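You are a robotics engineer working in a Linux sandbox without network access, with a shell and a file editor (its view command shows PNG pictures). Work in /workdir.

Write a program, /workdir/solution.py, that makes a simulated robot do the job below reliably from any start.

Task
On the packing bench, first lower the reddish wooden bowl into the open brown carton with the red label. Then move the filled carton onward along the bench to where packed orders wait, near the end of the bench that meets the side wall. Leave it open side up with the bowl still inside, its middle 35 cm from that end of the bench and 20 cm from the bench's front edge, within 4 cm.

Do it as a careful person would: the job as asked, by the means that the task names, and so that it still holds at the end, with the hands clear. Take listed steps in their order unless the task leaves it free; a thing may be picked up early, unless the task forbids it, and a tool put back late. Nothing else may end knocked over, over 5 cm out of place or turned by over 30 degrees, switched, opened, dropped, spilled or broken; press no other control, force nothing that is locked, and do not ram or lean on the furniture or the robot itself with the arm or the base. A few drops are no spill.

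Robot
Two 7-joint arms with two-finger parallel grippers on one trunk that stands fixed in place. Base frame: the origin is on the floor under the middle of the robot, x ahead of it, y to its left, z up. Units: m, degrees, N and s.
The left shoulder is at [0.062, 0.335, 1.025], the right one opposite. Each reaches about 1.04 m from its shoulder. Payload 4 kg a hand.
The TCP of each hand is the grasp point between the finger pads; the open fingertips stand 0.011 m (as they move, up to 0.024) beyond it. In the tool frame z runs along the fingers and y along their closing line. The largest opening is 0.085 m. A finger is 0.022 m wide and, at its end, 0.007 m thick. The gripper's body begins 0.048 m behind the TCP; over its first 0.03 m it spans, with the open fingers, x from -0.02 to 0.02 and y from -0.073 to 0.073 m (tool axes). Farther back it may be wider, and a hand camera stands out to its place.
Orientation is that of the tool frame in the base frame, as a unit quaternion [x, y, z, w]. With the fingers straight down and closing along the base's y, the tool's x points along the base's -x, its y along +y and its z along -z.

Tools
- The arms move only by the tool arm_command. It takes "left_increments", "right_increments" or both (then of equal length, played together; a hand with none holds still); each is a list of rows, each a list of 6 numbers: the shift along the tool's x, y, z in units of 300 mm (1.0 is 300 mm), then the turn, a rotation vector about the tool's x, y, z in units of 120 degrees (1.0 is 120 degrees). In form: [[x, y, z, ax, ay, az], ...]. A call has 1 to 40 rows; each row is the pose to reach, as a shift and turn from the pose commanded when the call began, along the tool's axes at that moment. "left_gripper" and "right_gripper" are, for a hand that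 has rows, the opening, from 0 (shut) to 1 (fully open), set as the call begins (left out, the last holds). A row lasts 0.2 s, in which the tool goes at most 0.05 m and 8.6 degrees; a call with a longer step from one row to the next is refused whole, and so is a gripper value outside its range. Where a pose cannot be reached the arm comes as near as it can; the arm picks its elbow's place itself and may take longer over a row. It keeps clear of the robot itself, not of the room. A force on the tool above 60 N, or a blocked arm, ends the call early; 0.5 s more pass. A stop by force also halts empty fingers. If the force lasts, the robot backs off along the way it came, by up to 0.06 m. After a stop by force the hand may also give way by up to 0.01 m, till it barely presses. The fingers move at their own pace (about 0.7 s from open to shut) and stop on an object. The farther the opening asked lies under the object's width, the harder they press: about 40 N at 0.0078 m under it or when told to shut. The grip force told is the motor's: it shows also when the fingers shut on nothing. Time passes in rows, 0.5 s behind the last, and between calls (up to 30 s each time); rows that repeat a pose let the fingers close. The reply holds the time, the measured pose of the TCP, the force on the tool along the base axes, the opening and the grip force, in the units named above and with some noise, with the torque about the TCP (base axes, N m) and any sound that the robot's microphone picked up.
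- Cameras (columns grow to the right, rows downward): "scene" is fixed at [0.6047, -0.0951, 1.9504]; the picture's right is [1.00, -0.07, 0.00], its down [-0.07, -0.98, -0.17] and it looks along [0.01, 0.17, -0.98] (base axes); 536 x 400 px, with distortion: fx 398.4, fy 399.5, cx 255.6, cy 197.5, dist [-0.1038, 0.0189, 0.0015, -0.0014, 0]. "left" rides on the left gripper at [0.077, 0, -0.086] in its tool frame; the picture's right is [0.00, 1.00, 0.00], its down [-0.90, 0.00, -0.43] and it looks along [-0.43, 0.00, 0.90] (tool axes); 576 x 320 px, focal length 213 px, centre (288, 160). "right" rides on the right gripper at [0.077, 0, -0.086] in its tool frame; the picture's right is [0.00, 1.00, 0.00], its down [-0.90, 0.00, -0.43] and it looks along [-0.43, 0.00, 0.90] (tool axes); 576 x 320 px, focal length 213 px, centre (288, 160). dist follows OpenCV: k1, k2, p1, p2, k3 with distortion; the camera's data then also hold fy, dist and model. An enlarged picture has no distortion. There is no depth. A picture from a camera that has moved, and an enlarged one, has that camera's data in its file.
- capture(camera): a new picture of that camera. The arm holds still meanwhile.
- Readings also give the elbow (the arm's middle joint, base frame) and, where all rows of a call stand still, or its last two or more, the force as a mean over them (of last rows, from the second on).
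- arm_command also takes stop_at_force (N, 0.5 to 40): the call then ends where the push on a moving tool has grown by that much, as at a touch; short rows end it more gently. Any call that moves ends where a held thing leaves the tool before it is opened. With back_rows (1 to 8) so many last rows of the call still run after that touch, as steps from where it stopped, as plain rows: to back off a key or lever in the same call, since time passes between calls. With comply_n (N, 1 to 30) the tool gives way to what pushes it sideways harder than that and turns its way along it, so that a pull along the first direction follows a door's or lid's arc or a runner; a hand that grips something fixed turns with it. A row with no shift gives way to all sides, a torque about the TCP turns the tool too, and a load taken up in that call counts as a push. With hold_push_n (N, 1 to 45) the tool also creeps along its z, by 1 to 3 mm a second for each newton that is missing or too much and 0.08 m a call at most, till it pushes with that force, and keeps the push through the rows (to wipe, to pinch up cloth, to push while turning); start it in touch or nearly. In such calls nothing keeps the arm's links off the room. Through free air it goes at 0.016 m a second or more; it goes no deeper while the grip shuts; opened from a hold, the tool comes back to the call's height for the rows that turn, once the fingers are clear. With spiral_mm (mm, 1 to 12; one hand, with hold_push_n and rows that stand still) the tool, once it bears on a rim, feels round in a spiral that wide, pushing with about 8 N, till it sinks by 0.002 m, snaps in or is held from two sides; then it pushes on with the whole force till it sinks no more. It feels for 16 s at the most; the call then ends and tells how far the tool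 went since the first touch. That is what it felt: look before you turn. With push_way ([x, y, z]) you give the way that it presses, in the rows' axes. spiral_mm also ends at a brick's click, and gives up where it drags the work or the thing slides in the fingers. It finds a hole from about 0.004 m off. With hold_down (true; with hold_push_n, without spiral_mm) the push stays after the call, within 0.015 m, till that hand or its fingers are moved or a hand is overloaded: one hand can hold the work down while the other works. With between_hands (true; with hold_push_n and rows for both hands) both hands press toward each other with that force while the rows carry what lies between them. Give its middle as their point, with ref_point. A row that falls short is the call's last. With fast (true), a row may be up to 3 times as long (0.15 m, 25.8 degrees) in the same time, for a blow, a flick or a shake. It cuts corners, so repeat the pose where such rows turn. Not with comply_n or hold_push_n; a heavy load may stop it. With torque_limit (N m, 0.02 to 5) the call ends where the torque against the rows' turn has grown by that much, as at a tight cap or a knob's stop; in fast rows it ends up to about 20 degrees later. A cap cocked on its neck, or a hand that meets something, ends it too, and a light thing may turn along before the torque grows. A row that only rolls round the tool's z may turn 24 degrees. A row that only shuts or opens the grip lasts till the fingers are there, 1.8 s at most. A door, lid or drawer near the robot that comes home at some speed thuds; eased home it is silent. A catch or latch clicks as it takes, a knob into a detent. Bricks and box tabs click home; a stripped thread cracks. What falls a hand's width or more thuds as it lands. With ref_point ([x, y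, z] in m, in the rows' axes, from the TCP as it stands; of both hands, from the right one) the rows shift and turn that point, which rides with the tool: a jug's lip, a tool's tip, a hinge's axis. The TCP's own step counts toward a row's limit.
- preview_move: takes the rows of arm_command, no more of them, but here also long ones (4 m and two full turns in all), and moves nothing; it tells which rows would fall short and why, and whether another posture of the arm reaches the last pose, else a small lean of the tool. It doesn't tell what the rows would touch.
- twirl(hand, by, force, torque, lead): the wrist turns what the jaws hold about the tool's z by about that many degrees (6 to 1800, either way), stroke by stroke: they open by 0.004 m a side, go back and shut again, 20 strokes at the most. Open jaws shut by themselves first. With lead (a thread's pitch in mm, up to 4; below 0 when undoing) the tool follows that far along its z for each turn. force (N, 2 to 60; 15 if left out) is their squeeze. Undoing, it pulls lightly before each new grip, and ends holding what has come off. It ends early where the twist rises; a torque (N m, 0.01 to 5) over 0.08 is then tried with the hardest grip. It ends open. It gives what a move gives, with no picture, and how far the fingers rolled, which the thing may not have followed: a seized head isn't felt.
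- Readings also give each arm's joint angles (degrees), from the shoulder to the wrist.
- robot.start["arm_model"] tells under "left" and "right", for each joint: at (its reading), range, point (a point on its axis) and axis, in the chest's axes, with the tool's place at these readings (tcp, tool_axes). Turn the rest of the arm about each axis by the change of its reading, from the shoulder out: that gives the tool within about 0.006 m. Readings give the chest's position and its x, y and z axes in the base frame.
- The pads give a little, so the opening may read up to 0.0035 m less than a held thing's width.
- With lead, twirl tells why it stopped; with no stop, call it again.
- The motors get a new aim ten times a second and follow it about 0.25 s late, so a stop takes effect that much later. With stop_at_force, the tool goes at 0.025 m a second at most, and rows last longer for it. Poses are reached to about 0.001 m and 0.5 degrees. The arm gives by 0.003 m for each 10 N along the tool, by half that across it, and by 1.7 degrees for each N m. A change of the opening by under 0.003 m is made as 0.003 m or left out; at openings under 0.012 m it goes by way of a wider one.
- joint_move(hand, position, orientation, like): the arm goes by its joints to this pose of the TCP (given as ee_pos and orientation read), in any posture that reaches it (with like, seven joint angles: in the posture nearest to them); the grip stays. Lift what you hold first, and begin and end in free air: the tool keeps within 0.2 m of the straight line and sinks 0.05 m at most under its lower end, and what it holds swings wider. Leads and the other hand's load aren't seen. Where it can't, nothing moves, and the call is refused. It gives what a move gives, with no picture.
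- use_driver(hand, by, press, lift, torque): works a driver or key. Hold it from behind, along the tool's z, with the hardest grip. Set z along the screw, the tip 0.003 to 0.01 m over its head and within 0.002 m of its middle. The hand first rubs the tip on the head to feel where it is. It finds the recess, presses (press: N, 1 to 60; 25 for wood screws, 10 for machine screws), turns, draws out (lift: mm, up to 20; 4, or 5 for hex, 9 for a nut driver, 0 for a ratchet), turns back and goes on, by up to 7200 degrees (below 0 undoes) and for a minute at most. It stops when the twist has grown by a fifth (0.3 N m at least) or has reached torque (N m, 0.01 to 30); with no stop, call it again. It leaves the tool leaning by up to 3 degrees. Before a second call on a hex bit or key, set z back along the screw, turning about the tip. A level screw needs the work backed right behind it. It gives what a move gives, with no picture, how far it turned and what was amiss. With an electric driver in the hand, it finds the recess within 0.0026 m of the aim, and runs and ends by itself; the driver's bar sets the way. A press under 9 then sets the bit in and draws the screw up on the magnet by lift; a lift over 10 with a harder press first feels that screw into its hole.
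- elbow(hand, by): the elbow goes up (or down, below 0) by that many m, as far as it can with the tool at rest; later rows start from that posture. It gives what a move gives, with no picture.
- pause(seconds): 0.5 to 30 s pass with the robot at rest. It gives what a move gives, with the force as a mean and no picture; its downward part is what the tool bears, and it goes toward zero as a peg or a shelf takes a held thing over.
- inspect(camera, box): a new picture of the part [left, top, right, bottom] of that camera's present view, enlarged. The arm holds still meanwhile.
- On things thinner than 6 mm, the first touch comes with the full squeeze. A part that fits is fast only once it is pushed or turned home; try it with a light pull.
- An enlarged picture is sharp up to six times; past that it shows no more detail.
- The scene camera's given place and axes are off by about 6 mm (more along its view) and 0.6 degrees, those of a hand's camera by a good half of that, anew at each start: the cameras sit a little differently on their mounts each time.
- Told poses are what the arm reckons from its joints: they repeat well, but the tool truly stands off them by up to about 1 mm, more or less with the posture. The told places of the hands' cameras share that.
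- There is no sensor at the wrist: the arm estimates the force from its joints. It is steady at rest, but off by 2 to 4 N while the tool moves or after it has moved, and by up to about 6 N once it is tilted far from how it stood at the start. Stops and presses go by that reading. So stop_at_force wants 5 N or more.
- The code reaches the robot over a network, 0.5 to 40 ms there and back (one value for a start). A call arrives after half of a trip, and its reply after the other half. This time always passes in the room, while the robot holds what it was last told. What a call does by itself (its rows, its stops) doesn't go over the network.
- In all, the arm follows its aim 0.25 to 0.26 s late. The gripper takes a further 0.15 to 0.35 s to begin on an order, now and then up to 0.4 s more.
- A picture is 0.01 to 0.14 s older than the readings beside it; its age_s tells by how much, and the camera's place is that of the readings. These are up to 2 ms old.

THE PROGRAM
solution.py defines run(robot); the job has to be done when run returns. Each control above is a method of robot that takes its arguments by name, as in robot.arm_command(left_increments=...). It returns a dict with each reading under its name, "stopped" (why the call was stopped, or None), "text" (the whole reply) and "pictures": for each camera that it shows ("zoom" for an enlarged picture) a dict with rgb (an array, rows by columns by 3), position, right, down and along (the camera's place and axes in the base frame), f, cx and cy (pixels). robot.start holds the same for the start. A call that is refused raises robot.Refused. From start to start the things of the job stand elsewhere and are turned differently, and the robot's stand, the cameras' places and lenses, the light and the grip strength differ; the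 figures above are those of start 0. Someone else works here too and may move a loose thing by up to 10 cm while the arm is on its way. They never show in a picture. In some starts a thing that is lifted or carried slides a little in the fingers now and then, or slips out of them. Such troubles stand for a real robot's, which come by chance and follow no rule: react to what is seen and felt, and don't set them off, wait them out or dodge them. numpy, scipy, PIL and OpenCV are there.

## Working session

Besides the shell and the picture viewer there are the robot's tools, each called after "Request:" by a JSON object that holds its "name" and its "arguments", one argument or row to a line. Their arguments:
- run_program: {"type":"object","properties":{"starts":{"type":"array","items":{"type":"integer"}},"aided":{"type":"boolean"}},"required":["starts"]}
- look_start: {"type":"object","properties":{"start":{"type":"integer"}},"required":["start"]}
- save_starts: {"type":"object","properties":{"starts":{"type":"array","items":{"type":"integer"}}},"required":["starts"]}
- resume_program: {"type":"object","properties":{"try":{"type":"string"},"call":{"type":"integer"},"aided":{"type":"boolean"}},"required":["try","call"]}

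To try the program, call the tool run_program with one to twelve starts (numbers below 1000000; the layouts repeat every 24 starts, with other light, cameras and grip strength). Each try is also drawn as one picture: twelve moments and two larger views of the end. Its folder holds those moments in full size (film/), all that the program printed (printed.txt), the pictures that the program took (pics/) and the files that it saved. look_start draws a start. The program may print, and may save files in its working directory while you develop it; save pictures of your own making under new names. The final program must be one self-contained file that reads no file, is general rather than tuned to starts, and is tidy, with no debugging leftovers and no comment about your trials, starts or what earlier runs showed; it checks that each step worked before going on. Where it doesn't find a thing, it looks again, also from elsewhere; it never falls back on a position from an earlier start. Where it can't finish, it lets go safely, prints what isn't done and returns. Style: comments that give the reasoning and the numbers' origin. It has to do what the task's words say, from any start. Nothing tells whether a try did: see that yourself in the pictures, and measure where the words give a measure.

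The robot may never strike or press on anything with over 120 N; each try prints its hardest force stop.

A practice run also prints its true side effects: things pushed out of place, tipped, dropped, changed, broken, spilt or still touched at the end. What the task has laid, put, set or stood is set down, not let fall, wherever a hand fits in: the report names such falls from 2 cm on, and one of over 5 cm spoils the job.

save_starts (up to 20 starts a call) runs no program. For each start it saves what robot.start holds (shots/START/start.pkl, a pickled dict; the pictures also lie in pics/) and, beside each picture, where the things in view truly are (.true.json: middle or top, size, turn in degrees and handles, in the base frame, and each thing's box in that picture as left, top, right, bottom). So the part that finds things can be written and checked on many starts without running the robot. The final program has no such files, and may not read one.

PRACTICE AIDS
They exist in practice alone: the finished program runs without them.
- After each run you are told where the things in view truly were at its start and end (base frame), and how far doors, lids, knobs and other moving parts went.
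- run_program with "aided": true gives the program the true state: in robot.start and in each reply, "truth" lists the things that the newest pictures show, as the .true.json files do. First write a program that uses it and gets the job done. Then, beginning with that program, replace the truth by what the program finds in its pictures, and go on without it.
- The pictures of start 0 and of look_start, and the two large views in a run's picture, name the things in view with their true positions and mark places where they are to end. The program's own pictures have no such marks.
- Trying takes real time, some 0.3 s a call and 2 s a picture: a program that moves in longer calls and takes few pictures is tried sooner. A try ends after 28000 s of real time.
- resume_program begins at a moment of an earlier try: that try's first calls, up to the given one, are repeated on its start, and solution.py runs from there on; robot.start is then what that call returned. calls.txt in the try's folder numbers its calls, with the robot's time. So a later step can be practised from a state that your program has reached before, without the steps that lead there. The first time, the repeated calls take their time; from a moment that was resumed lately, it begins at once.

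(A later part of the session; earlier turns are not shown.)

View /workdir/dev/a.png

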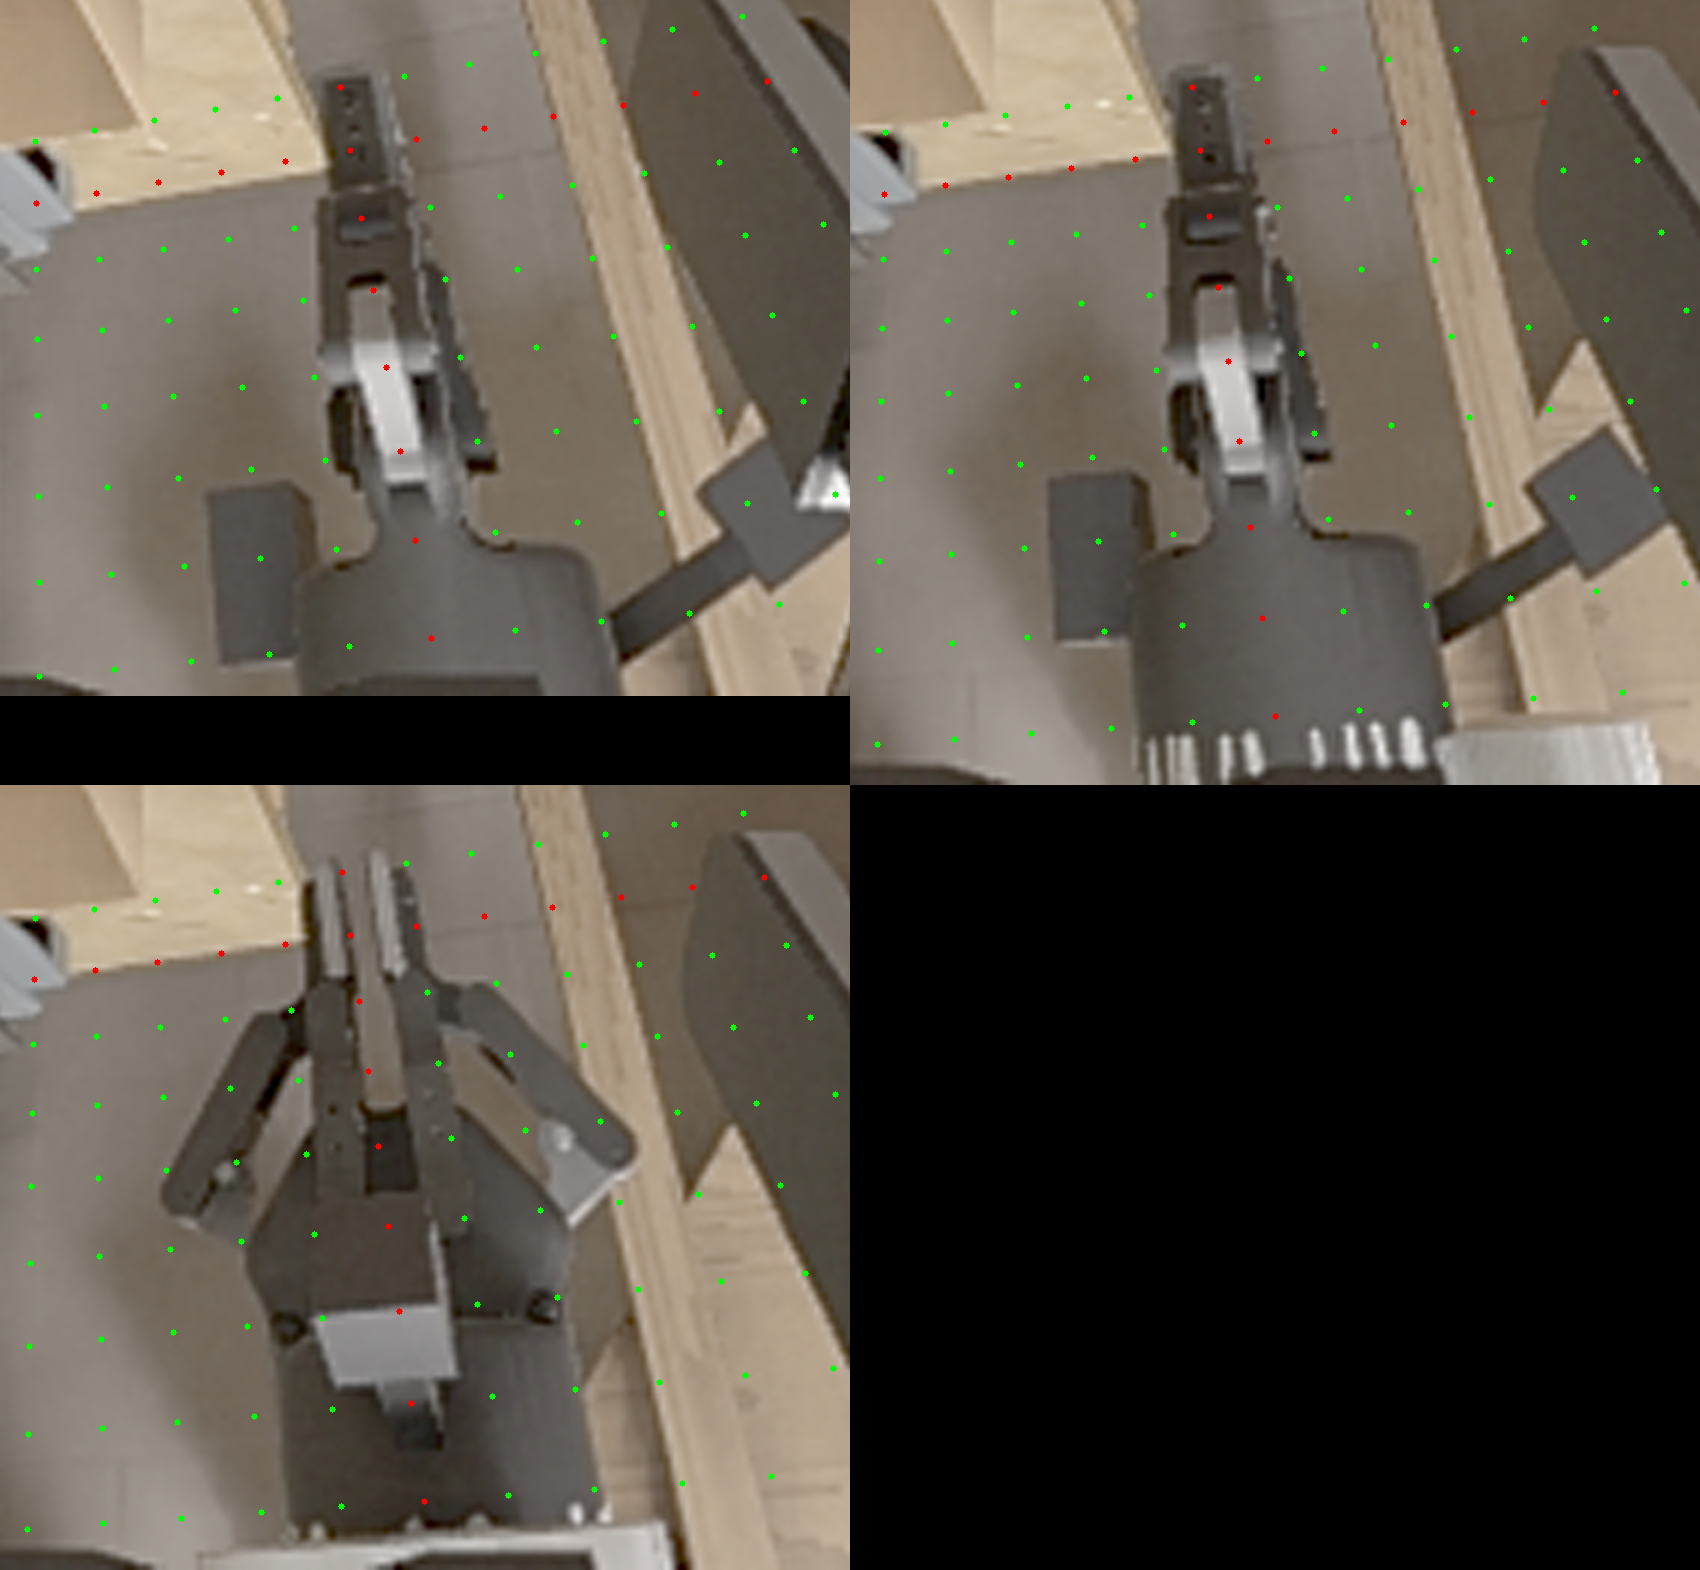

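```bash
cd /workdir; cat > dev/geo.py <<'E'
import numpy as np
from scipy.spatial.transform import Rotation

BENCH_Z = 0.88
CARTON_HALF = np.array([0.13, 0.10])
CARTON_H = 0.11
CARTON_WALL = 0.004
CARTON_FLOOR = 0.007
BOWL_R, BOWL_H = 0.074, 0.047
BOWL_FLARE = 21.0
BOWL_PROFILE = [(0.033, 0.0), (0.058, 0.014), (0.066, 0.024), (0.075, 0.046)]
BOWL_GRIP = (0.068, 0.037)
PAD_AHEAD = 0.012
SHOULDER = {"left": np.array([0.06, 0.33, 1.025]), "right": np.array([0.06, -0.33, 1.025])}
UPPER_ARM, FOREARM, HAND_LENGTH = 0.421, 0.314, 0.31
REACH = 0.724
EASY_REACH = 0.70

def turn_z(deg):
    c, s = np.cos(np.radians(deg)), np.sin(np.radians(deg))
    return np.array([[c, -s, 0], [s, c, 0], [0, 0, 1.0]])

def wrap(deg, period=360.0):
    return (deg + period / 2) % period - period / 2

def axes(pose):
    turn = Rotation.from_euler("ZXY", np.asarray(pose)[..., 3:] * [1, 1, -1], degrees=True)
    return turn.as_matrix() * [1, -1, -1]

def block(centre_a, centre_b, half):
    corners = np.array([[i, j, k] for i in (-1, 1) for j in (-1, 1) for k in (-1, 1)]) * half
    n = int(np.linalg.norm(np.subtract(centre_b, centre_a)) / 0.012) + 2
    return (np.linspace(centre_a, centre_b, n)[:, None] + np.unique(corners, axis=0)).reshape(-1, 3)

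def ring(radius, z, n=24):
    a = np.arange(n) * 2 * np.pi / n
    return np.column_stack([radius * np.cos(a), radius * np.sin(a), np.full(n, z)])

def hand_points(opening):
    swing = np.arcsin((opening / 2 - 0.005) / 0.057)
    tip = 0.057 * np.cos(swing) - 0.032
    knuckle = (0.063 + 0.2 * min(opening, 0.05), -0.066 - 0.2 * opening)
    parts = []
    for s in (-1, 1):
        y = s * (opening / 2 + 0.005)
        joint = (0, s * (opening / 2 + 0.031), tip - 0.048)
        parts += [block((0, y, tip), (0, y, tip - 0.037), (0.011, 0.005, 0)),
                  block(joint, (0, s * knuckle[0], knuckle[1]), (0.015, 0, 0.005))]
    parts += [block((0, -0.045, -0.085), (0, 0.045, -0.085), (0.02, 0, 0)),
              block((-0.052, -0.02, -0.101), (-0.052, 0.02, -0.101), (0, 0, 0.019)),
              block((0.068, 0, -0.092), (0.101, 0, -0.092), (0, 0.013, 0.01))]
    parts += [ring(0.043, z, 16) for z in (-0.10, -0.12, -0.14, -0.16, -0.18)]
    return np.vstack(parts)

def placed(points, poses):
    return points @ np.swapaxes(axes(poses), -1, -2) + np.asarray(poses)[..., None, :3]

def wrist(poses, hand="left"):
    return poses[..., :3] - HAND_LENGTH * axes(poses)[..., 2] - SHOULDER[hand]

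def stretch(poses):
    return np.linalg.norm(wrist(poses), axis=-1)

def pulled_in(poses, reach):
    w = wrist(poses)
    out = np.linalg.norm(w[..., :2], axis=-1)
    excess = np.maximum(out - np.sqrt(np.maximum(reach ** 2 - w[..., 2] ** 2, 0)), 0)
    poses = poses.copy()
    poses[..., :2] -= w[..., :2] * (excess / out)[..., None]
    return poses

def bowl_grip(foot, heading, side, lean):
    pose = np.array([0, 0, 0, heading, side * BOWL_FLARE, lean], float)
    pose[:3] = foot + turn_z(heading) @ [0, -side * BOWL_GRIP[0], BOWL_GRIP[1]] - PAD_AHEAD * axes(pose)[:, 2]
    return pose

BOWL_POINTS = np.vstack([ring(r, z, 32) for r, z in BOWL_PROFILE])

def in_carton_axes(points, carton):
    return (points - [carton[0], carton[1], BENCH_Z]) @ turn_z(carton[2])

def wall_gap(points, carton):
    q = in_carton_axes(points, carton)
    d = np.abs(q[..., :2]) - (CARTON_HALF - CARTON_WALL / 2)
    side = np.linalg.norm(np.maximum(d, 0), axis=-1) + np.minimum(d.max(-1), 0)
    return np.hypot(np.abs(side), np.maximum(q[..., 2] - CARTON_H, 0)) - CARTON_WALL / 2
E
cat > dev/t1.py <<'E'
import sys,json; sys.path.insert(0,'dev')
from geo import *
def truth(n):
    T={}
    for c in ['scene','left','right']:
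        for t in json.load(open(f'shots/{n}/pics/000_{c}.true.json'))['things']: T[t['name'].split()[-1]]=t
    return T
if __name__=='__main__':
  H=hand_points(0.024)
  for n in range(24):
    T=truth(n); c=T['carton']; carton=np.array([*c['centre'][:2],c['yaw']]); bowl=np.array([*T['bowl']['centre'][:2],0.88])
    o=f'{n:2d} '
    for lean in (0,15,25,35,45):
        best=(-1,); pr=9
        for side in (-1,1):
            for hd in range(-180,180,5):
                p=bowl_grip(np.array([carton[0],carton[1],BENCH_Z+CARTON_FLOOR]),hd,side,lean)
                pts=np.vstack([placed(H,p),BOWL_POINTS+[carton[0],carton[1],BENCH_Z+CARTON_FLOOR]])
                q=in_carton_axes(pts,carton); q=q[q[:,2]<CARTON_H+0.012,:2]
                lo,hi=q.min(0),q.max(0); cl=(CARTON_HALF-CARTON_WALL-(hi-lo)/2).min()
                p[:2]-=turn_z(carton[2])[:2,:2]@((lo+hi)/2)
                s=stretch(p); up=p.copy(); up[2]+=0.125
                pull=np.linalg.norm(pulled_in(up,REACH)[:2]-up[:2])
                if s<REACH and pull<0.03 and cl>best[0]: best=(cl,s,pull)
                pr=min(pr,stretch(bowl_grip(bowl,hd,side,lean)))
        o+=f'| {lean}: pick {pr:.3f} '+('cl %5.1f s %.3f p %2.0f '%(best[0]*1e3,best[1],best[2]*1e3) if best[0]>-1 else ' '*22)
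    print(o)
E
python3 dev/t1.py
```

```text
 0 | 0: pick 0.731 cl  11.7 s 0.624 p  0 | 15: pick 0.714 cl  12.3 s 0.668 p  0 | 25: pick 0.688 cl  12.0 s 0.696 p 14 | 35: pick 0.657 cl   6.5 s 0.551 p  0 | 45: pick 0.624 cl   4.4 s 0.524 p  0 
 1 | 0: pick 0.773 cl  10.3 s 0.703 p 27 | 15: pick 0.757 cl  12.8 s 0.679 p  0 | 25: pick 0.731 cl  12.6 s 0.654 p  0 | 35: pick 0.700 cl   6.6 s 0.630 p  0 | 45: pick 0.668 cl   4.5 s 0.709 p 16 
 2 | 0: pick 0.698 cl  12.6 s 0.694 p 18 | 15: pick 0.681 cl  12.9 s 0.621 p  0 | 25: pick 0.655 cl  12.5 s 0.603 p  0 | 35: pick 0.624 cl   6.6 s 0.594 p  0 | 45: pick 0.591 cl   5.2 s 0.684 p  0 
 3 | 0: pick 0.626 cl  12.6 s 0.566 p  0 | 15: pick 0.609 cl  12.8 s 0.543 p  0 | 25: pick 0.583 cl  12.5 s 0.509 p  0 | 35: pick 0.551 cl   6.5 s 0.573 p  0 | 45: pick 0.517 cl   5.2 s 0.512 p  0 
 4 | 0: pick 0.693 cl  12.6 s 0.635 p  0 | 15: pick 0.676 cl  12.8 s 0.704 p 26 | 25: pick 0.651 cl  12.5 s 0.664 p  0 | 35: pick 0.619 cl   6.5 s 0.643 p  0 | 45: pick 0.586 cl   5.2 s 0.528 p  0 
 5 | 0: pick 0.583 cl  13.1 s 0.635 p  0 | 15: pick 0.566 cl  12.7 s 0.553 p  0 | 25: pick 0.539 cl  12.5 s 0.537 p  0 | 35: pick 0.507 cl   6.5 s 0.516 p  0 | 45: pick 0.473 cl   4.4 s 0.632 p  0 
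 6 | 0: pick 0.705 cl  11.6 s 0.610 p  0 | 15: pick 0.689 cl  12.2 s 0.542 p  0 | 25: pick 0.663 cl  11.9 s 0.524 p  0 | 35: pick 0.631 cl   6.4 s 0.510 p  0 | 45: pick 0.599 cl   4.3 s 0.610 p  0 
 7 | 0: pick 0.720 cl  11.6 s 0.620 p  0 | 15: pick 0.704 cl  12.2 s 0.690 p 11 | 25: pick 0.678 cl  11.9 s 0.691 p  9 | 35: pick 0.646 cl   6.3 s 0.544 p  0 | 45: pick 0.614 cl   4.3 s 0.515 p  0 
 8 | 0: pick 0.665 cl  11.6 s 0.640 p  0 | 15: pick 0.649 cl  12.2 s 0.677 p  0 | 25: pick 0.623 cl  11.9 s 0.700 p 18 | 35: pick 0.591 cl   6.4 s 0.653 p  0 | 45: pick 0.558 cl   4.3 s 0.632 p  0 
 9 | 0: pick 0.662 cl  11.7 s 0.582 p  0 | 15: pick 0.646 cl  12.3 s 0.556 p  0 | 25: pick 0.620 cl  11.9 s 0.532 p  0 | 35: pick 0.588 cl   6.4 s 0.546 p  0 | 45: pick 0.555 cl   4.4 s 0.593 p  0 
10 | 0: pick 0.622 cl  11.6 s 0.673 p  0 | 15: pick 0.605 cl  12.2 s 0.707 p 29 | 25: pick 0.579 cl   8.8 s 0.705 p 23 | 35: pick 0.546 cl   6.4 s 0.716 p 29 | 45: pick 0.513 cl   4.3 s 0.698 p  4 
11 | 0: pick 0.715 cl  11.6 s 0.578 p  0 | 15: pick 0.699 cl  12.2 s 0.675 p  0 | 25: pick 0.673 cl  11.9 s 0.642 p  0 | 35: pick 0.641 cl   6.4 s 0.498 p  0 | 45: pick 0.609 cl   4.3 s 0.541 p  0 
12 | 0: pick 0.770 cl  12.6 s 0.633 p  0 | 15: pick 0.753 cl  12.8 s 0.644 p  0 | 25: pick 0.728 cl  12.6 s 0.647 p  0 | 35: pick 0.697 cl   6.6 s 0.635 p  0 | 45: pick 0.665 cl   3.9 s 0.526 p  0 
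13 | 0: pick 0.654 cl  12.5 s 0.673 p  0 | 15: pick 0.637 cl  11.7 s 0.682 p  3 | 25: pick 0.611 cl  12.4 s 0.682 p  0 | 35: pick 0.579 cl   6.4 s 0.658 p  0 | 45: pick 0.546 cl   5.1 s 0.574 p  0 
14 | 0: pick 0.685                       | 15: pick 0.668                       | 25: pick 0.642 cl   8.7 s 0.691 p  8 | 35: pick 0.610 cl   6.2 s 0.677 p  0 | 45: pick 0.578 cl   3.8 s 0.645 p  0 
15 | 0: pick 0.586 cl  12.5 s 0.651 p  0 | 15: pick 0.569 cl  11.6 s 0.697 p 19 | 25: pick 0.543 cl  10.3 s 0.707 p 26 | 35: pick 0.510 cl   6.4 s 0.657 p  0 | 45: pick 0.476 cl   5.1 s 0.547 p  0 
16 | 0: pick 0.608 cl  12.6 s 0.706 p 30 | 15: pick 0.591 cl  12.9 s 0.658 p  0 | 25: pick 0.565 cl  12.6 s 0.631 p  0 | 35: pick 0.532 cl   6.6 s 0.662 p  0 | 45: pick 0.499 cl   5.2 s 0.672 p  0 
17 | 0: pick 0.715 cl  13.1 s 0.591 p  0 | 15: pick 0.698 cl  12.7 s 0.676 p  0 | 25: pick 0.672 cl  12.5 s 0.639 p  0 | 35: pick 0.641 cl   6.5 s 0.621 p  0 | 45: pick 0.608 cl   4.4 s 0.480 p  0 
18 | 0: pick 0.583 cl  12.6 s 0.684 p  7 | 15: pick 0.566 cl  11.8 s 0.686 p  7 | 25: pick 0.540 cl  12.5 s 0.681 p  0 | 35: pick 0.507 cl   6.6 s 0.656 p  0 | 45: pick 0.473 cl   5.2 s 0.591 p  0 
19 | 0: pick 0.739 cl  12.8 s 0.691 p 14 | 15: pick 0.722 cl   9.8 s 0.661 p  0 | 25: pick 0.697 cl   8.9 s 0.624 p  0 | 35: pick 0.665 cl   6.4 s 0.711 p 24 | 45: pick 0.633 cl   4.6 s 0.721 p 29 
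20 | 0: pick 0.632 cl  -1.4 s 0.704 p 28 | 15: pick 0.615 cl   9.7 s 0.693 p 14 | 25: pick 0.589 cl   8.9 s 0.654 p  0 | 35: pick 0.556 cl   6.3 s 0.652 p  0 | 45: pick 0.523 cl   3.9 s 0.621 p  0 
21 | 0: pick 0.658 cl  13.1 s 0.597 p  0 | 15: pick 0.642 cl  12.7 s 0.523 p  0 | 25: pick 0.616 cl  12.5 s 0.504 p  0 | 35: pick 0.584 cl   6.5 s 0.481 p  0 | 45: pick 0.551 cl   4.4 s 0.586 p  0 
22 | 0: pick 0.682 cl  12.5 s 0.683 p  6 | 15: pick 0.665 cl  12.8 s 0.662 p  0 | 25: pick 0.639 cl  12.5 s 0.628 p  0 | 35: pick 0.607 cl   6.5 s 0.693 p  6 | 45: pick 0.574 cl   5.1 s 0.627 p  0 
23 | 0: pick 0.582 cl  12.5 s 0.575 p  0 | 15: pick 0.565 cl  12.7 s 0.595 p  0 | 25: pick 0.539 cl  12.4 s 0.555 p  0 | 35: pick 0.506 cl   6.4 s 0.658 p  0 | 45: pick 0.472 cl   5.1 s 0.490 p  0 
```

```bash
cd /workdir; cat > dev/t2.py <<'E'
import sys,json; sys.path.insert(0,'dev')
from geo import *
from t1 import truth
H=hand_points(0.024)
for n in (0,1,10,14,20):
  T=truth(n); c=T['carton']; carton=np.array([*c['centre'][:2],c['yaw']]); bowl=np.array([*T['bowl']['centre'][:2],0.88])
  for tip in (0,7,14,21):
    o=f'{n:2d} tip {tip:2d}'
    for lean in (0,15,25,35,45):
        best=(-1,); pr=9
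        for side in (-1,1):
            g=bowl_grip(np.zeros(3),0,side,lean); held=(BOWL_POINTS-g[:3])@axes(g)
            for hd in range(-180,180,5):
                p=np.array([carton[0],carton[1],0,hd,side*(21-tip),lean],float)
                p[2]+=BENCH_Z+CARTON_FLOOR-placed(held,p)[:,2].min()
                pts=placed(np.vstack([H,held]),p)
                q=in_carton_axes(pts,carton); q=q[q[:,2]<CARTON_H+0.01,:2]
                lo,hi=q.min(0),q.max(0); cl=(CARTON_HALF-CARTON_WALL-(hi-lo)/2).min()
                p[:2]-=turn_z(carton[2])[:2,:2]@((lo+hi)/2)
                s=stretch(p); up=p.copy(); up[2]+=0.125
                pull=np.linalg.norm(pulled_in(up,REACH)[:2]-up[:2])
                if s<REACH and pull<0.03 and cl>best[0]: best=(cl,s,pull)
        o+=f'| {lean}: '+('cl %5.1f s %.3f p %2.0f '%(best[0]*1e3,best[1],best[2]*1e3) if best[0]>-1 else ' '*22)
    print(o)
E
python3 dev/t2.py
```

```text
 0 tip  0| 0: cl  11.6 s 0.623 p  0 | 15: cl  12.2 s 0.668 p  0 | 25: cl  12.0 s 0.697 p 15 | 35: cl   6.9 s 0.641 p  0 | 45: cl   4.4 s 0.523 p  0 
 0 tip  7| 0: cl  16.2 s 0.639 p  0 | 15: cl  15.4 s 0.580 p  0 | 25: cl  14.2 s 0.679 p  1 | 35: cl  13.6 s 0.657 p  0 | 45: cl   7.7 s 0.583 p  0 
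 0 tip 14| 0: cl  21.4 s 0.656 p  0 | 15: cl  21.8 s 0.681 p 10 | 25: cl  21.3 s 0.552 p  0 | 35: cl  18.7 s 0.639 p  0 | 45: cl  15.7 s 0.625 p  0 
 0 tip 21| 0: cl  22.5 s 0.669 p  2 | 15: cl  22.6 s 0.672 p  3 | 25: cl  23.2 s 0.642 p  0 | 35: cl  23.2 s 0.603 p  0 | 45: cl  22.5 s 0.587 p  0 
 1 tip  0| 0: cl  10.2 s 0.703 p 27 | 15: cl  12.8 s 0.679 p  0 | 25: cl  12.6 s 0.654 p  0 | 35: cl   6.9 s 0.628 p  0 | 45: cl   4.6 s 0.710 p 16 
 1 tip  7| 0:                       | 15:                       | 25: cl  14.7 s 0.686 p  8 | 35: cl  14.2 s 0.656 p  0 | 45: cl   8.1 s 0.666 p  0 
 1 tip 14| 0:                       | 15:                       | 25: cl  17.9 s 0.699 p 26 | 35: cl  18.0 s 0.682 p  2 | 45: cl  16.7 s 0.648 p  0 
 1 tip 21| 0:                       | 15:                       | 25: cl   9.6 s 0.700 p 28 | 35: cl  23.4 s 0.681 p  3 | 45: cl  22.3 s 0.648 p  0 
10 tip  0| 0: cl  11.6 s 0.673 p  0 | 15: cl  12.2 s 0.707 p 29 | 25: cl   8.9 s 0.606 p  0 | 35: cl   6.9 s 0.662 p  0 | 45: cl   4.4 s 0.698 p  4 
10 tip  7| 0: cl  16.2 s 0.700 p 29 | 15: cl  15.4 s 0.649 p  0 | 25: cl  12.3 s 0.626 p  0 | 35: cl  13.6 s 0.684 p  0 | 45: cl   7.7 s 0.604 p  0 
10 tip 14| 0:                       | 15: cl  21.4 s 0.668 p  0 | 25: cl  21.3 s 0.683 p  8 | 35: cl  18.7 s 0.672 p  0 | 45: cl  15.7 s 0.644 p  0 
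10 tip 21| 0:                       | 15: cl  21.9 s 0.696 p 29 | 25: cl  23.2 s 0.694 p 23 | 35: cl  23.2 s 0.645 p  0 | 45: cl  22.5 s 0.614 p  0 
14 tip  0| 0:                       | 15:                       | 25: cl   8.8 s 0.691 p  9 | 35: cl   6.6 s 0.671 p  0 | 45: cl   3.9 s 0.645 p  0 
14 tip  7| 0:                       | 15:                       | 25:                       | 35: cl  11.0 s 0.674 p  0 | 45: cl   7.9 s 0.688 p  0 
14 tip 14| 0:                       | 15:                       | 25:                       | 35: cl  14.6 s 0.690 p 10 | 45: cl  14.7 s 0.709 p 23 
14 tip 21| 0:                       | 15:                       | 25:                       | 35: cl  21.8 s 0.698 p 21 | 45: cl  22.3 s 0.685 p  0 
20 tip  0| 0: cl  -1.5 s 0.704 p 28 | 15: cl   9.6 s 0.692 p 14 | 25: cl   8.8 s 0.654 p  0 | 35: cl   6.9 s 0.714 p 27 | 45: cl   3.9 s 0.621 p  0 
20 tip  7| 0:                       | 15: cl  16.4 s 0.697 p 23 | 25: cl  12.7 s 0.674 p  0 | 35: cl  11.3 s 0.699 p 16 | 45: cl   7.9 s 0.675 p  0 
20 tip 14| 0:                       | 15:                       | 25: cl  21.3 s 0.675 p  0 | 35: cl  15.8 s 0.709 p 30 | 45: cl  15.7 s 0.713 p 27 
20 tip 21| 0:                       | 15:                       | 25: cl  21.8 s 0.695 p 23 | 35: cl  22.9 s 0.694 p 17 | 45: cl  22.3 s 0.665 p  0 
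```

```bash
cd /workdir; cat > dev/plan.py <<'E'

def line(a, b, n):
    return a + (b - a) * np.linspace(0, 1, n)[:, None]

def facing(pose, hand="left"):
    """The same pose with its heading counted from the arm's direction, as the last joint does."""
    d = pose[..., :2] - SHOULDER[hand][:2]
    ahead = np.degrees(np.arctan2(d[..., 1], d[..., 0]))
    pose = pose.copy()
    pose[..., 3] = ahead + wrap(pose[..., 3] - ahead)
    return pose

def strain(poses):
    """0 for poses that the left arm takes with ease, infinite for those it cannot take."""
    w = wrist(poses)
    d = np.linalg.norm(w, axis=-1)
    bearing = np.arctan2(w[..., 1], w[..., 0])
    at_wrist = np.arccos(np.clip((d ** 2 + FOREARM ** 2 - UPPER_ARM ** 2) / (2 * d * FOREARM), -1, 1))
    rise = np.arcsin(w[..., 2] / d) - at_wrist
    forearm = np.stack([np.cos(rise) * np.cos(bearing), np.cos(rise) * np.sin(bearing), np.sin(rise)], -1)
    bend = np.degrees(np.arccos(np.clip((forearm * axes(poses)[..., 2]).sum(-1), -1, 1)))
    roll = np.abs(wrap(poses[..., 3] - np.degrees(bearing)))
    cost = (np.maximum(d - 0.68, 0) / 0.04) ** 2 + (np.maximum(bend - 95, 0) / 15) ** 2 \
        + (np.maximum(30 - bend, 0) / 15) ** 2 + (roll / 120) ** 2
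    return np.where((d > REACH + 1e-6) | (bend > 110) | (roll > 120), np.inf, cost).max()

def shifted(pose, shift):
    return pose + np.r_[shift, 0, 0, 0]

def held_bowl(side, lean):
    grip = bowl_grip(np.zeros(3), 0, side, lean)
    return (BOWL_POINTS - grip[:3]) @ axes(grip)

def over_carton(pose, load):
    low = placed(load, pose)[:, 2].min()
    return pulled_in(shifted(pose, [0, 0, BENCH_Z + CARTON_H + 0.03 - low]), EASY_REACH)

HAND_NARROW = hand_points(0.024)
HAND_WIDE = hand_points(0.045)

def plan_lowering(carton, load, heading, tilt, lean):
    pose = np.array([carton[0], carton[1], 0, heading, tilt, lean], float)
    pose[2] = BENCH_Z + CARTON_FLOOR - placed(load, pose)[:, 2].min()
    both = np.vstack([HAND_NARROW, load])
    q = in_carton_axes(placed(both, pose), carton)
    q = q[q[:, 2] < CARTON_H + 0.012, :2]
    middle = (q.min(0) + q.max(0)) / 2
    room = CARTON_HALF - CARTON_WALL - (q.max(0) - q.min(0)) / 2
    if room.min() < 0.008:
        return np.inf, None, None
    spare = np.maximum(room - 0.025, 0)
    bowl_middle = in_carton_axes(placed(load, pose), carton)[:, :2].mean(0)
    shift = np.clip(-bowl_middle, -middle - spare, -middle + spare)
    pose = facing(shifted(pose, turn_z(carton[2]) @ [*shift, 0]))
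    above = over_carton(pose, load)
    way = line(above, pose, 12)
    cost = strain(way[[0, -1]])
    if cost == np.inf:
        return np.inf, None, None
    gap = wall_gap(placed(both, way), carton).min()
    if gap < 0.008:
        return np.inf, None, None
    return cost + (max(0.022 - gap, 0) / 0.004) ** 2, above, pose

def plan_pick(bowl, carton, heading, side, lean):
    grip = facing(bowl_grip(bowl, heading, side, lean))
    hover = shifted(grip, -0.07 * axes(grip)[:, 2])
    load = held_bowl(side, lean)
    lifted = over_carton(grip, load)
    cost = strain(np.array([grip, hover, lifted]))
    if cost == np.inf:
        return np.inf, None
    high = pulled_in(shifted(hover, [0, 0, 0.1]), EASY_REACH)
    gap = wall_gap(placed(HAND_WIDE, np.vstack([line(high, hover, 6), line(hover, grip, 6)])), carton).min()
    rise = wall_gap(placed(np.vstack([HAND_NARROW, load]), line(grip, lifted, 8)), carton).min()
    now = wall_gap(BOWL_POINTS + bowl, carton).min()
    if gap < 0.008 or rise < min(0.008, now - 0.004):
        return np.inf, None
    return cost + (max(0.035 - gap, 0) / 0.012) ** 2, grip

def plan_transfer(bowl, carton):
    plans = []
    for side in (-1, 1):
        for lean in (20, 32, 44):
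            load = held_bowl(side, lean)
            pick = min((plan_pick(bowl, carton, h, side, lean) for h in range(-140, 100, 10)), key=lambda p: p[0])
            if pick[0] == np.inf:
                continue
            for tip in (7, 14, 21):
                put = min((plan_lowering(carton, load, h, side * (BOWL_FLARE - tip), lean)
                           for h in range(-120, 120, 6)), key=lambda p: p[0])
                plans.append((pick[0] + put[0] + (tip / 21) ** 2 + (lean / 50) ** 2, pick[1], put[2], side, lean, tip, pick[0], put[0]))
    plans = [p for p in plans if p[0] < np.inf]
    return sorted(plans, key=lambda p: p[0])

def slide_way(grip, carton, goal, turn, n=12):
    way = []
    for t in np.linspace(0, 1, n):
        angle = turn * max(0, t - 0.2) / 0.8
        middle = carton[:2] + t * (goal - carton[:2])
        way.append([*(middle + turn_z(angle)[:2, :2] @ (grip[:2] - carton[:2])), grip[2], grip[3] + angle, grip[4], grip[5]])
    return np.array(way)

def plan_slide(carton, goal):
    plans = []
    travel = goal - carton[:2]
    for k in range(4):
        out, along = CARTON_HALF[k % 2] - CARTON_WALL / 2, CARTON_HALF[1 - k % 2]
        normal = carton[2] + 90 * k
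        for offset in np.linspace(-1, 1, 5) * (along - 0.05):
            lever = turn_z(normal)[:2, :2] @ [out, offset]
            twist = abs(lever[0] * travel[1] - lever[1] * travel[0]) / max(np.linalg.norm(travel), 0.1)
            for heading in (normal - 90, normal + 90):
                for lean in (0, 15, 30, 42):
                    grip = facing(np.array([*(carton[:2] + lever), BENCH_Z + CARTON_H - 0.012 + 0.006 * lean / 42, heading, 0, lean]))
                    for turn in (0, -15, 15, -30, 30, -45, 45, -60):
                        way = slide_way(grip, carton, goal, turn, 5)
                        up = way[[0, -1]] - 0.07 * np.c_[axes(way[[0, -1]])[..., 2], np.zeros((2, 3))]
                        cost = strain(np.vstack([way, up]))
                        if cost < np.inf:
                            plans.append((cost + (turn / 25) ** 2 + (twist / 0.12) ** 2 + (lean / 60) ** 2, grip, turn, twist))
    return sorted(plans, key=lambda p: p[0])
E
cat > dev/t3.py <<'E'
import sys,json,time; sys.path.insert(0,'dev')
exec(open('dev/geo.py').read()+open('dev/plan.py').read())
from t1 import truth
np.set_printoptions(precision=3,suppress=True,linewidth=200)
for n in range(24):
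    T=truth(n if n!=20 else 0); b=np.array(T['bench']['top'][:2])-[0.1,0.33]
    T=truth(n); c=T['carton']; carton=np.array([*c['centre'][:2],c['yaw']]); bowl=np.array([*T['bowl']['centre'][:2],0.88])
    t=time.time(); P=plan_transfer(bowl,carton); t1=time.time()-t
    p=P[0]; S=plan_slide(carton,b); s=S[0]
    print(n,'%.1f %.1f'%(t1,time.time()-t-t1),len(P),'%.2f %.2f %.2f'%(p[0],p[6],p[7]),p[3:6],p[1][3].round(),p[2][3].round(),'| slide %.2f'%s[0],s[1],s[2],round(s[3],3))
E
python3 dev/t3.py
```

```text
0 0.2 0.2 17 1.17 0.53 0.03 (1, 20, 14) -80.0 -12.0 | slide 0.41 [ 0.669  0.407  0.982 -5.     0.    30.   ] 0 0.018
1 0.2 0.2 12 2.29 0.25 0.26 (1, 44, 21) -40.0 -42.0 | slide 0.72 [ 0.857  0.254  0.984 -3.     0.    42.   ] 0 0.014
2 0.4 0.4 17 1.53 0.08 0.60 (1, 32, 14) -60.0 -30.0 | slide 1.24 [ 0.782  0.409  0.984 16.     0.    42.   ] -15 0.032
3 0.5 0.4 17 0.92 0.05 0.27 (1, 20, 14) -60.0 -54.0 | slide 0.58 [ 0.67   0.392  0.982  4.     0.    30.   ] 0 0.044
4 0.4 0.4 16 1.62 0.21 0.00 (-1, 32, 21) 20.0 6.0 | slide 1.04 [  0.755   0.235   0.984 -49.      0.     42.   ] 0 0.043
5 0.5 0.4 18 0.67 0.00 0.06 (1, 20, 14) -50.0 -42.0 | slide 1.32 [ 0.664  0.296  0.984 12.     0.    42.   ] 0 0.058
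6 0.5 0.4 17 1.36 0.64 0.11 (-1, 20, 14) 50.0 36.0 | slide 0.36 [  0.72    0.41    0.982 -20.      0.     30.   ] 0 0.009
7 0.3 0.2 18 1.00 0.37 0.03 (1, 20, 14) -70.0 -6.0 | slide 0.50 [ 0.667  0.402  0.982 -0.     0.    30.   ] 0 0.033
8 0.2 0.2 17 0.90 0.24 0.05 (1, 20, 14) -80.0 -30.0 | slide 0.70 [  0.765   0.355   0.984 -25.      0.     42.   ] 0 0.017
9 0.3 0.2 18 1.03 0.23 0.20 (-1, 20, 14) 30.0 42.0 | slide 0.42 [  0.686   0.376   0.982 -15.      0.     30.   ] 0 0.041
10 0.2 0.2 15 1.22 0.04 0.58 (1, 20, 14) -50.0 -42.0 | slide 0.64 [  0.819   0.422   0.984 -25.      0.     42.   ] 0 0.0
11 0.3 0.2 17 1.01 0.36 0.05 (1, 20, 14) -70.0 -24.0 | slide 0.34 [  0.676   0.367   0.982 -20.      0.     30.   ] 0 0.011
12 0.2 0.3 10 1.98 0.57 0.00 (1, 32, 21) -70.0 -12.0 | slide 1.39 [  0.692   0.144   0.984 -53.      0.     42.   ] 0 0.1
13 0.2 0.2 13 2.30 0.07 0.82 (-1, 32, 21) -0.0 6.0 | slide 1.07 [  0.857   0.383   0.984 -44.      0.     42.   ] 0 0.006
14 0.2 0.3 5 3.11 0.01 1.33 (1, 44, 21) -30.0 -12.0 | slide 1.58 [  0.795   0.191   0.984 -33.      0.     42.   ] -15 0.097
15 0.3 0.2 16 0.68 0.00 0.08 (1, 20, 14) -40.0 -18.0 | slide 0.33 [  0.802   0.495   0.982 -11.      0.     30.   ] 0 0.013
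16 0.2 0.2 18 1.28 0.01 0.66 (1, 20, 14) -40.0 -48.0 | slide 0.70 [ 0.837  0.449  0.984  6.     0.    42.   ] 0 0.023
17 0.2 0.2 16 1.28 0.35 0.33 (1, 20, 14) -70.0 6.0 | slide 1.39 [ 0.641  0.316  0.984 22.     0.    42.   ] -15 0.07
18 0.3 0.2 14 2.09 0.05 0.27 (1, 44, 21) -30.0 -12.0 | slide 1.32 [  0.759   0.187   0.984 -61.      0.     42.   ] 0 0.085
19 0.2 0.2 13 1.80 0.27 0.12 (1, 32, 21) -50.0 -18.0 | slide 0.63 [  0.842   0.372   0.984 -28.      0.     42.   ] 0 0.002
20 0.2 0.2 11 2.63 0.00 1.22 (1, 32, 21) -40.0 -30.0 | slide 0.58 [  0.874   0.442   0.984 -18.      0.     42.   ] 0 0.004
21 0.3 0.2 17 0.88 0.17 0.11 (1, 20, 14) -80.0 -54.0 | slide 0.67 [ 0.598  0.249  0.982  2.     0.    30.   ] 0 0.055
22 0.2 0.2 17 1.70 0.27 0.82 (1, 20, 14) -60.0 -66.0 | slide 0.75 [  0.823   0.35    0.984 -14.      0.     42.   ] 0 0.027
23 0.3 0.2 18 0.66 0.00 0.05 (-1, 20, 14) -10.0 30.0 | slide 0.45 [  0.747   0.448   0.982 -24.      0.     30.   ] 0 0.011
```

```bash
cd /workdir; cat > dev/aided.py <<'E'
import pickle
np.set_printoptions(precision=4,suppress=True,linewidth=200)
class Arms:
    def __init__(self, robot):
        self.robot = robot
        self.state = robot.start
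        self.n=0
    def pose(self, hand="left"):
        p = np.array(self.state[hand + "_ee_pos"], float)
        R = Rotation.from_quat(self.state[hand + "_orientation"]).as_matrix()
        angles = Rotation.from_matrix(R * [1, -1, -1]).as_euler("ZXY", degrees=True) * [1, 1, -1]
        d = p - SHOULDER[hand]
        near = np.degrees(np.arctan2(d[1], d[0])) - self.state[hand + "_joint angles"][6]
        angles[0] = near + wrap(angles[0] - near)
        return np.r_[p, angles]
    def rows(self, poses, hand):
        now = self.pose(hand)
        R = axes(now)
        shifts = (poses[:, :3] - now[:3]) @ R / 0.3
        turns = Rotation.from_matrix(R.T @ axes(poses)).as_rotvec(degrees=True) / 120
        return np.hstack([shifts, turns]).tolist()
    def move(self, way, hand="left", step=0.035, opening=None, **options):
        way = np.vstack([self.pose(hand), way])
        legs = np.diff(way, axis=0)
        rows = np.maximum(np.linalg.norm(legs[:, :3], axis=1) / step, np.abs(legs[:, 3:]).sum(1) / (200 * step))
        marks = np.r_[0, np.cumsum(rows + 1e-6)]
        at = np.linspace(0, marks[-1], int(np.ceil(marks[-1])) + 1)[1:]
        poses = np.column_stack([np.interp(at, marks, column) for column in way.T])
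        if opening is not None:
            options[hand + "_gripper"] = opening / 0.085
        for part in np.array_split(poses, int(np.ceil(len(poses) / (0.8/step if step>0.02 else 40)))):
            self.state = self.robot.arm_command(**{hand + "_increments": self.rows(part, hand)}, **options)
            if self.state["stopped"]:
                break
        s=self.state
        print('move',hand,way[-1],'err',self.pose(hand)-way[-1],s['stopped'],s[hand+'_joint angles'],s[hand+'_contact_force'],s[hand+'_moment'],s[hand+'_gripper_width'],s[hand+'_finger_force'])
        return self.state["stopped"]
    def fingers(self, opening):
        self.state = s = self.robot.arm_command(left_increments=[[0.0] * 6] * 3, left_gripper=opening / 0.085)
        hand='left'
        print('fingers',opening,s['stopped'],s[hand+'_contact_force'],s[hand+'_moment'],s[hand+'_gripper_width'],s[hand+'_finger_force'])
        return self.state["left_gripper_width"]
    def shot(self,cam,name):
        r=self.robot.capture(camera=cam)
        T={t['name'].split()[-1]:t for t in r['truth']}
        pickle.dump(dict(pic=r['pictures'][cam],truth=T,pose=self.pose('left'),state={k:v for k,v in self.state.items() if k!='pictures'}),open(f'shot_{self.n:02d}_{name}_{cam}.pkl','wb')); self.n+=1
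        print('shot',name,cam,{k:(t.get('centre'),t['yaw'],t.get('tilt')) for k,t in T.items() if k!='bench'})
        self.T.update(T)
        return T

def look_pose(hand, target, lean, height=0.38):
    d = target[:2] - SHOULDER[hand][:2]
    pose = np.array([0, 0, 0, np.degrees(np.arctan2(d[1], d[0])), 0, lean], float)
    eye = np.r_[target[:2] - d / np.linalg.norm(d) * height * np.tan(np.radians(lean - 15)), BENCH_Z + height]
    pose[:3] = eye - axes(pose) @ [0.077, 0, -0.086]
    return pose

def run(robot):
    A=Arms(robot); A.T={t['name'].split()[-1]:t for t in robot.start['truth']}
    bowl=lambda: np.array([*A.T['bowl']['centre'][:2],BENCH_Z])
    carton=lambda: np.array([*A.T['carton']['centre'][:2],A.T['carton']['yaw']])
    A.move([[0.50,-0.26,1.18,-90,0,10],[0.67,-0.27,1.15,0,0,17]],'right')
    A.shot('right','bench')
    goal=np.array(A.T['bench']['top'][:2])-[0.1,0.33]
    A.move([[0.40,-0.33,1.17,0,0,20]],'right')
    for k in range(4):
        b=bowl()
        cost,grip,put,side,lean,tip,*_=plan_transfer(b,carton())[0]
        print('plan',cost,side,lean,tip)
        hover = shifted(grip, -0.07 * axes(grip)[:, 2])
        high = pulled_in(shifted(hover, [0, 0, 0.1]), EASY_REACH)
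        A.move([high],opening=0.045)
        A.shot('left','high')
        A.move([hover],step=0.025)
        A.shot('left','hover')
        if np.linalg.norm(bowl()-b)<0.004: break
        A.move([high])
    A.move([grip],step=0.01,stop_at_force=10)
    A.fingers(0)
    A.shot('left','gripped')
    load=held_bowl(side,lean)
    lifted=over_carton(grip,load)
    A.move([lifted],step=0.02)
    A.shot('left','lifted')
    for k in range(4):
        c=carton()
        cost,above,put=min((plan_lowering(c, load, h, side * (BOWL_FLARE - tip), lean) for h in range(-120, 120, 6)), key=lambda p: p[0])
        A.move(pulled_in(line(A.pose(),above,8)[1:],EASY_REACH),step=0.025)
        A.shot('left','above'); A.shot('scene','above')
        if np.abs(carton()-c).max()<0.004: break
    A.move([shifted(put,[0,0,-0.004])],step=0.01,stop_at_force=7)
    A.shot('left','down')
    A.fingers(0.024)
    A.shot('left','released')
    A.move([above],step=0.015)
    A.move([pulled_in(look_pose('left',carton(),25),EASY_REACH)],opening=0.085)
    A.shot('left','look'); A.shot('scene','look')
    for k in range(4):
        c=carton()
        cost,grip,turn,_=plan_slide(c,goal)[0]
        hover = shifted(grip, -0.07 * axes(grip)[:, 2])
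        A.move([hover],opening=0.05)
        A.shot('left','chover')
        if np.abs(carton()-c).max()<0.004: break
    A.move([grip],step=0.01,stop_at_force=10)
    A.fingers(0)
    A.shot('left','cgripped')
    way=slide_way(grip,c,goal,turn)
    A.move(way[1:],step=0.015)
    A.shot('left','slid')
    A.fingers(0.04)
    A.move([shifted(way[-1], -0.07 * axes(way[-1])[:, 2])],step=0.02)
    A.move([pulled_in(look_pose('left',carton(),35),EASY_REACH)],opening=0.085)
    A.shot('left','final')
    A.move([[0.45,0.25,1.18,-20,0,25]])
    A.shot('scene','final')
    print('goal err',carton()[:2]-goal)
E
cat dev/geo.py dev/plan.py dev/aided.py > solution.py
```

```text
(no output)
```

Request:
{"name": "run_program", "arguments": {
  "starts": [0],
  "aided": true
}}

```text
start 0: the program crashed; ended at 3 s after 2 calls; force stops 0; side effects: none; picture: runs/005_start0/film.png
truly, at the start (base frame, m): finished cherry bowl middle [0.879, -0.013, 0.904], turned 164.0 degrees; shipping carton middle [0.708, 0.275, 0.935], turned -95.0 degrees; packing bench top [0.88, 0.13, 0.88], turned -90.0 degrees
truly, at the end (base frame, m): finished cherry bowl middle [0.879, -0.013, 0.904], turned 164.0 degrees; shipping carton middle [0.708, 0.275, 0.935], turned -95.0 degrees; packing bench top [0.88, 0.13, 0.88], turned -90.0 degrees
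Traceback (most recent call last):
  File "solution.py", line 270, in run
    A.move([[0.50,-0.26,1.18,-90,0,10],[0.67,-0.27,1.15,0,0,17]],'right')
    ~~~~~~^^^^^^^^^^^^^^^^^^^^^^^^^^^^^^^^^^^^^^^^^^^^^^^^^^^^^^^^^^^^^^^
  File "solution.py", line 240, in move
    self.state = self.robot.arm_command(**{hand + "_increments": self.rows(part, hand)}, **options)
                 ~~~~~~~~~~~~~~~~~~~~~~^^^^^^^^^^^^^^^^^^^^^^^^^^^^^^^^^^^^^^^^^^^^^^^^^^^^^^^^^^^^
Refused: row 1 steps farther than a row can; nothing moved
```

```bash
cd /workdir; python3 - <<'E'
s=open('dev/aided.py').read()
s=s.replace('''            if self.state["stopped"]:
                break
''','''            if self.state["stopped"]:
                break
            print('  part',part[-1],self.pose(hand)-part[-1],self.state[hand+'_joint angles'],self.state['text'][:60].split('\\n')[0])
''')
open('dev/aided.py','w').write(s)
E
cat dev/geo.py dev/plan.py dev/aided.py > solution.py
```

```text
(no output)
```

Request:
{"name": "run_program", "arguments": {
  "starts": [0],
  "aided": true
}}

```text
start 0: the program crashed; ended at 3 s after 2 calls; force stops 0; side effects: none; picture: runs/006_start0/film.png
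truly, at the start (base frame, m): finished cherry bowl middle [0.879, -0.013, 0.904], turned 164.0 degrees; shipping carton middle [0.708, 0.275, 0.935], turned -95.0 degrees; packing bench top [0.88, 0.13, 0.88], turned -90.0 degrees
truly, at the end (base frame, m): finished cherry bowl middle [0.879, -0.013, 0.904], turned 164.0 degrees; shipping carton middle [0.708, 0.275, 0.935], turned -95.0 degrees; packing bench top [0.88, 0.13, 0.88], turned -90.0 degrees
  part [  0.5034  -0.2602   1.1794 -88.1891   0.      10.1408] [ -0.0666   0.0644   0.0005 -41.6095  -0.1187  -4.7559] [-16.9, 36.8, -89.5, 61.5, 39.7, 117.6, 175.2] time_s: 2.9
Traceback (most recent call last):
  File "solution.py", line 271, in run
    A.move([[0.50,-0.26,1.18,-90,0,10],[0.67,-0.27,1.15,0,0,17]],'right')
    ~~~~~~^^^^^^^^^^^^^^^^^^^^^^^^^^^^^^^^^^^^^^^^^^^^^^^^^^^^^^^^^^^^^^^
  File "solution.py", line 240, in move
    self.state = self.robot.arm_command(**{hand + "_increments": self.rows(part, hand)}, **options)
                 ~~~~~~~~~~~~~~~~~~~~~~^^^^^^^^^^^^^^^^^^^^^^^^^^^^^^^^^^^^^^^^^^^^^^^^^^^^^^^^^^^^
Refused: row 1 steps farther than a row can; nothing moved
```

```bash
cd /workdir; python3 - <<'E'
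s=open('dev/aided.py').read()
s=s.replace('''- self.state[hand + "_joint angles"][6]''','''+ self.state[hand + "_joint angles"][6] * (1 if hand == "right" else -1)''')
s=s.replace("[[0.50,-0.26,1.18,-90,0,10],","[[0.50,-0.26,1.18,90,0,10],")
open('dev/aided.py','w').write(s)
E
cat dev/geo.py dev/plan.py dev/aided.py > solution.py
```

```text
(no output)
```

Request:
{"name": "run_program", "arguments": {
  "starts": [0],
  "aided": true
}}

```text
start 0: the program crashed; ended at 14 s after 6 calls; force stops 0; side effects: none; picture: runs/007_start0/film.png
truly, at the start (base frame, m): finished cherry bowl middle [0.879, -0.013, 0.904], turned 164.0 degrees; shipping carton middle [0.708, 0.275, 0.935], turned -95.0 degrees; packing bench top [0.88, 0.13, 0.88], turned -90.0 degrees
truly, at the end (base frame, m): finished cherry bowl middle [0.879, -0.013, 0.904], turned 164.0 degrees; shipping carton middle [0.708, 0.275, 0.935], turned -95.0 degrees; packing bench top [0.88, 0.13, 0.88], turned -90.0 degrees; foam corner pad middle [1.04, -0.23, 0.895]
  part [ 0.503  -0.2602  1.1795 88.3944  0.     10.1249] [-0.0001 -0.0004  0.0003 -0.0162  0.0649  0.1823] [13.7, 18.6, 19.4, 61.0, -16.7, 101.6, 89.9] time_s: 3.5
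  part [ 0.67 -0.27  1.15  0.    0.   17.  ] [-0.0003 -0.0004  0.     -0.0515 -0.3398  0.2486] [24.3, 32.6, 40.1, 50.1, -22.4, 85.8, 6.1] time_s: 6.8
move right [ 0.67 -0.27  1.15  0.    0.   17.  ] err [-0.0003 -0.0004  0.     -0.0515 -0.3398  0.2486] None [24.3, 32.6, 40.1, 50.1, -22.4, 85.8, 6.1] [0.2, 0.6, -0.2] [-0.24, -0.1, -0.12] 0.0853 0.0
shot bench right {'bowl': ([0.879, -0.013, 0.904], 164.0, 0), 'carton': ([0.708, 0.275, 0.935], -95.0, 0)}
  part [ 0.4  -0.33  1.17  0.    0.   20.  ] [-0.0007 -0.0003  0.0006  0.0591  0.3387 -0.1897] [46.3, -15.0, 33.0, 97.4, 12.5, 75.9, -13.7] time_s: 9.0
move right [ 0.4  -0.33  1.17  0.    0.   20.  ] err [-0.0007 -0.0003  0.0006  0.0591  0.3387 -0.1897] None [46.3, -15.0, 33.0, 97.4, 12.5, 75.9, -13.7] [0.4, 0.2, -1.2] [-0.02, -0.17, 0.06] 0.0853 0.1
plan 1.1670377398855178 1 20 14
  part [  0.7494   0.0106   1.0889 -80.      21.      20.    ] [-0.0002 -0.0008 -0.0002  0.0955 -0.179   0.1315] [25.1, 46.2, 9.8, 35.8, -15.5, 71.0, 65.2] time_s: 14.1
move left [  0.7494   0.0106   1.0889 -80.      21.      20.    ] err [-0.0002 -0.0008 -0.0002  0.0955 -0.179   0.1315] None [25.1, 46.2, 9.8, 35.8, -15.5, 71.0, 65.2] [-2.8, -2.7, 2.6] [0.42, -0.12, 0.1] 0.0452 0.0
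Traceback (most recent call last):
  File "solution.py", line 282, in run
    A.shot('left','high')
    ~~~~~~^^^^^^^^^^^^^^^
  File "solution.py", line 256, in shot
    print('shot',name,cam,{k:(t.get('centre'),t['yaw'],t.get('tilt')) for k,t in T.items() if k!='bench'})
                                              ~^^^^^^^
KeyError: 'yaw'
```

```bash
cd /workdir; sed -i "s/t\['yaw'\],t.get('tilt')) for k,t in T.items() if k!='bench'/t.get('yaw'),t.get('tilt')) for k,t in T.items() if k in ('bowl','carton')/" dev/aided.py; sed -i "/print('  part'/d" dev/aided.py; cat dev/geo.py dev/plan.py dev/aided.py > solution.py
```

```text
(no output)
```

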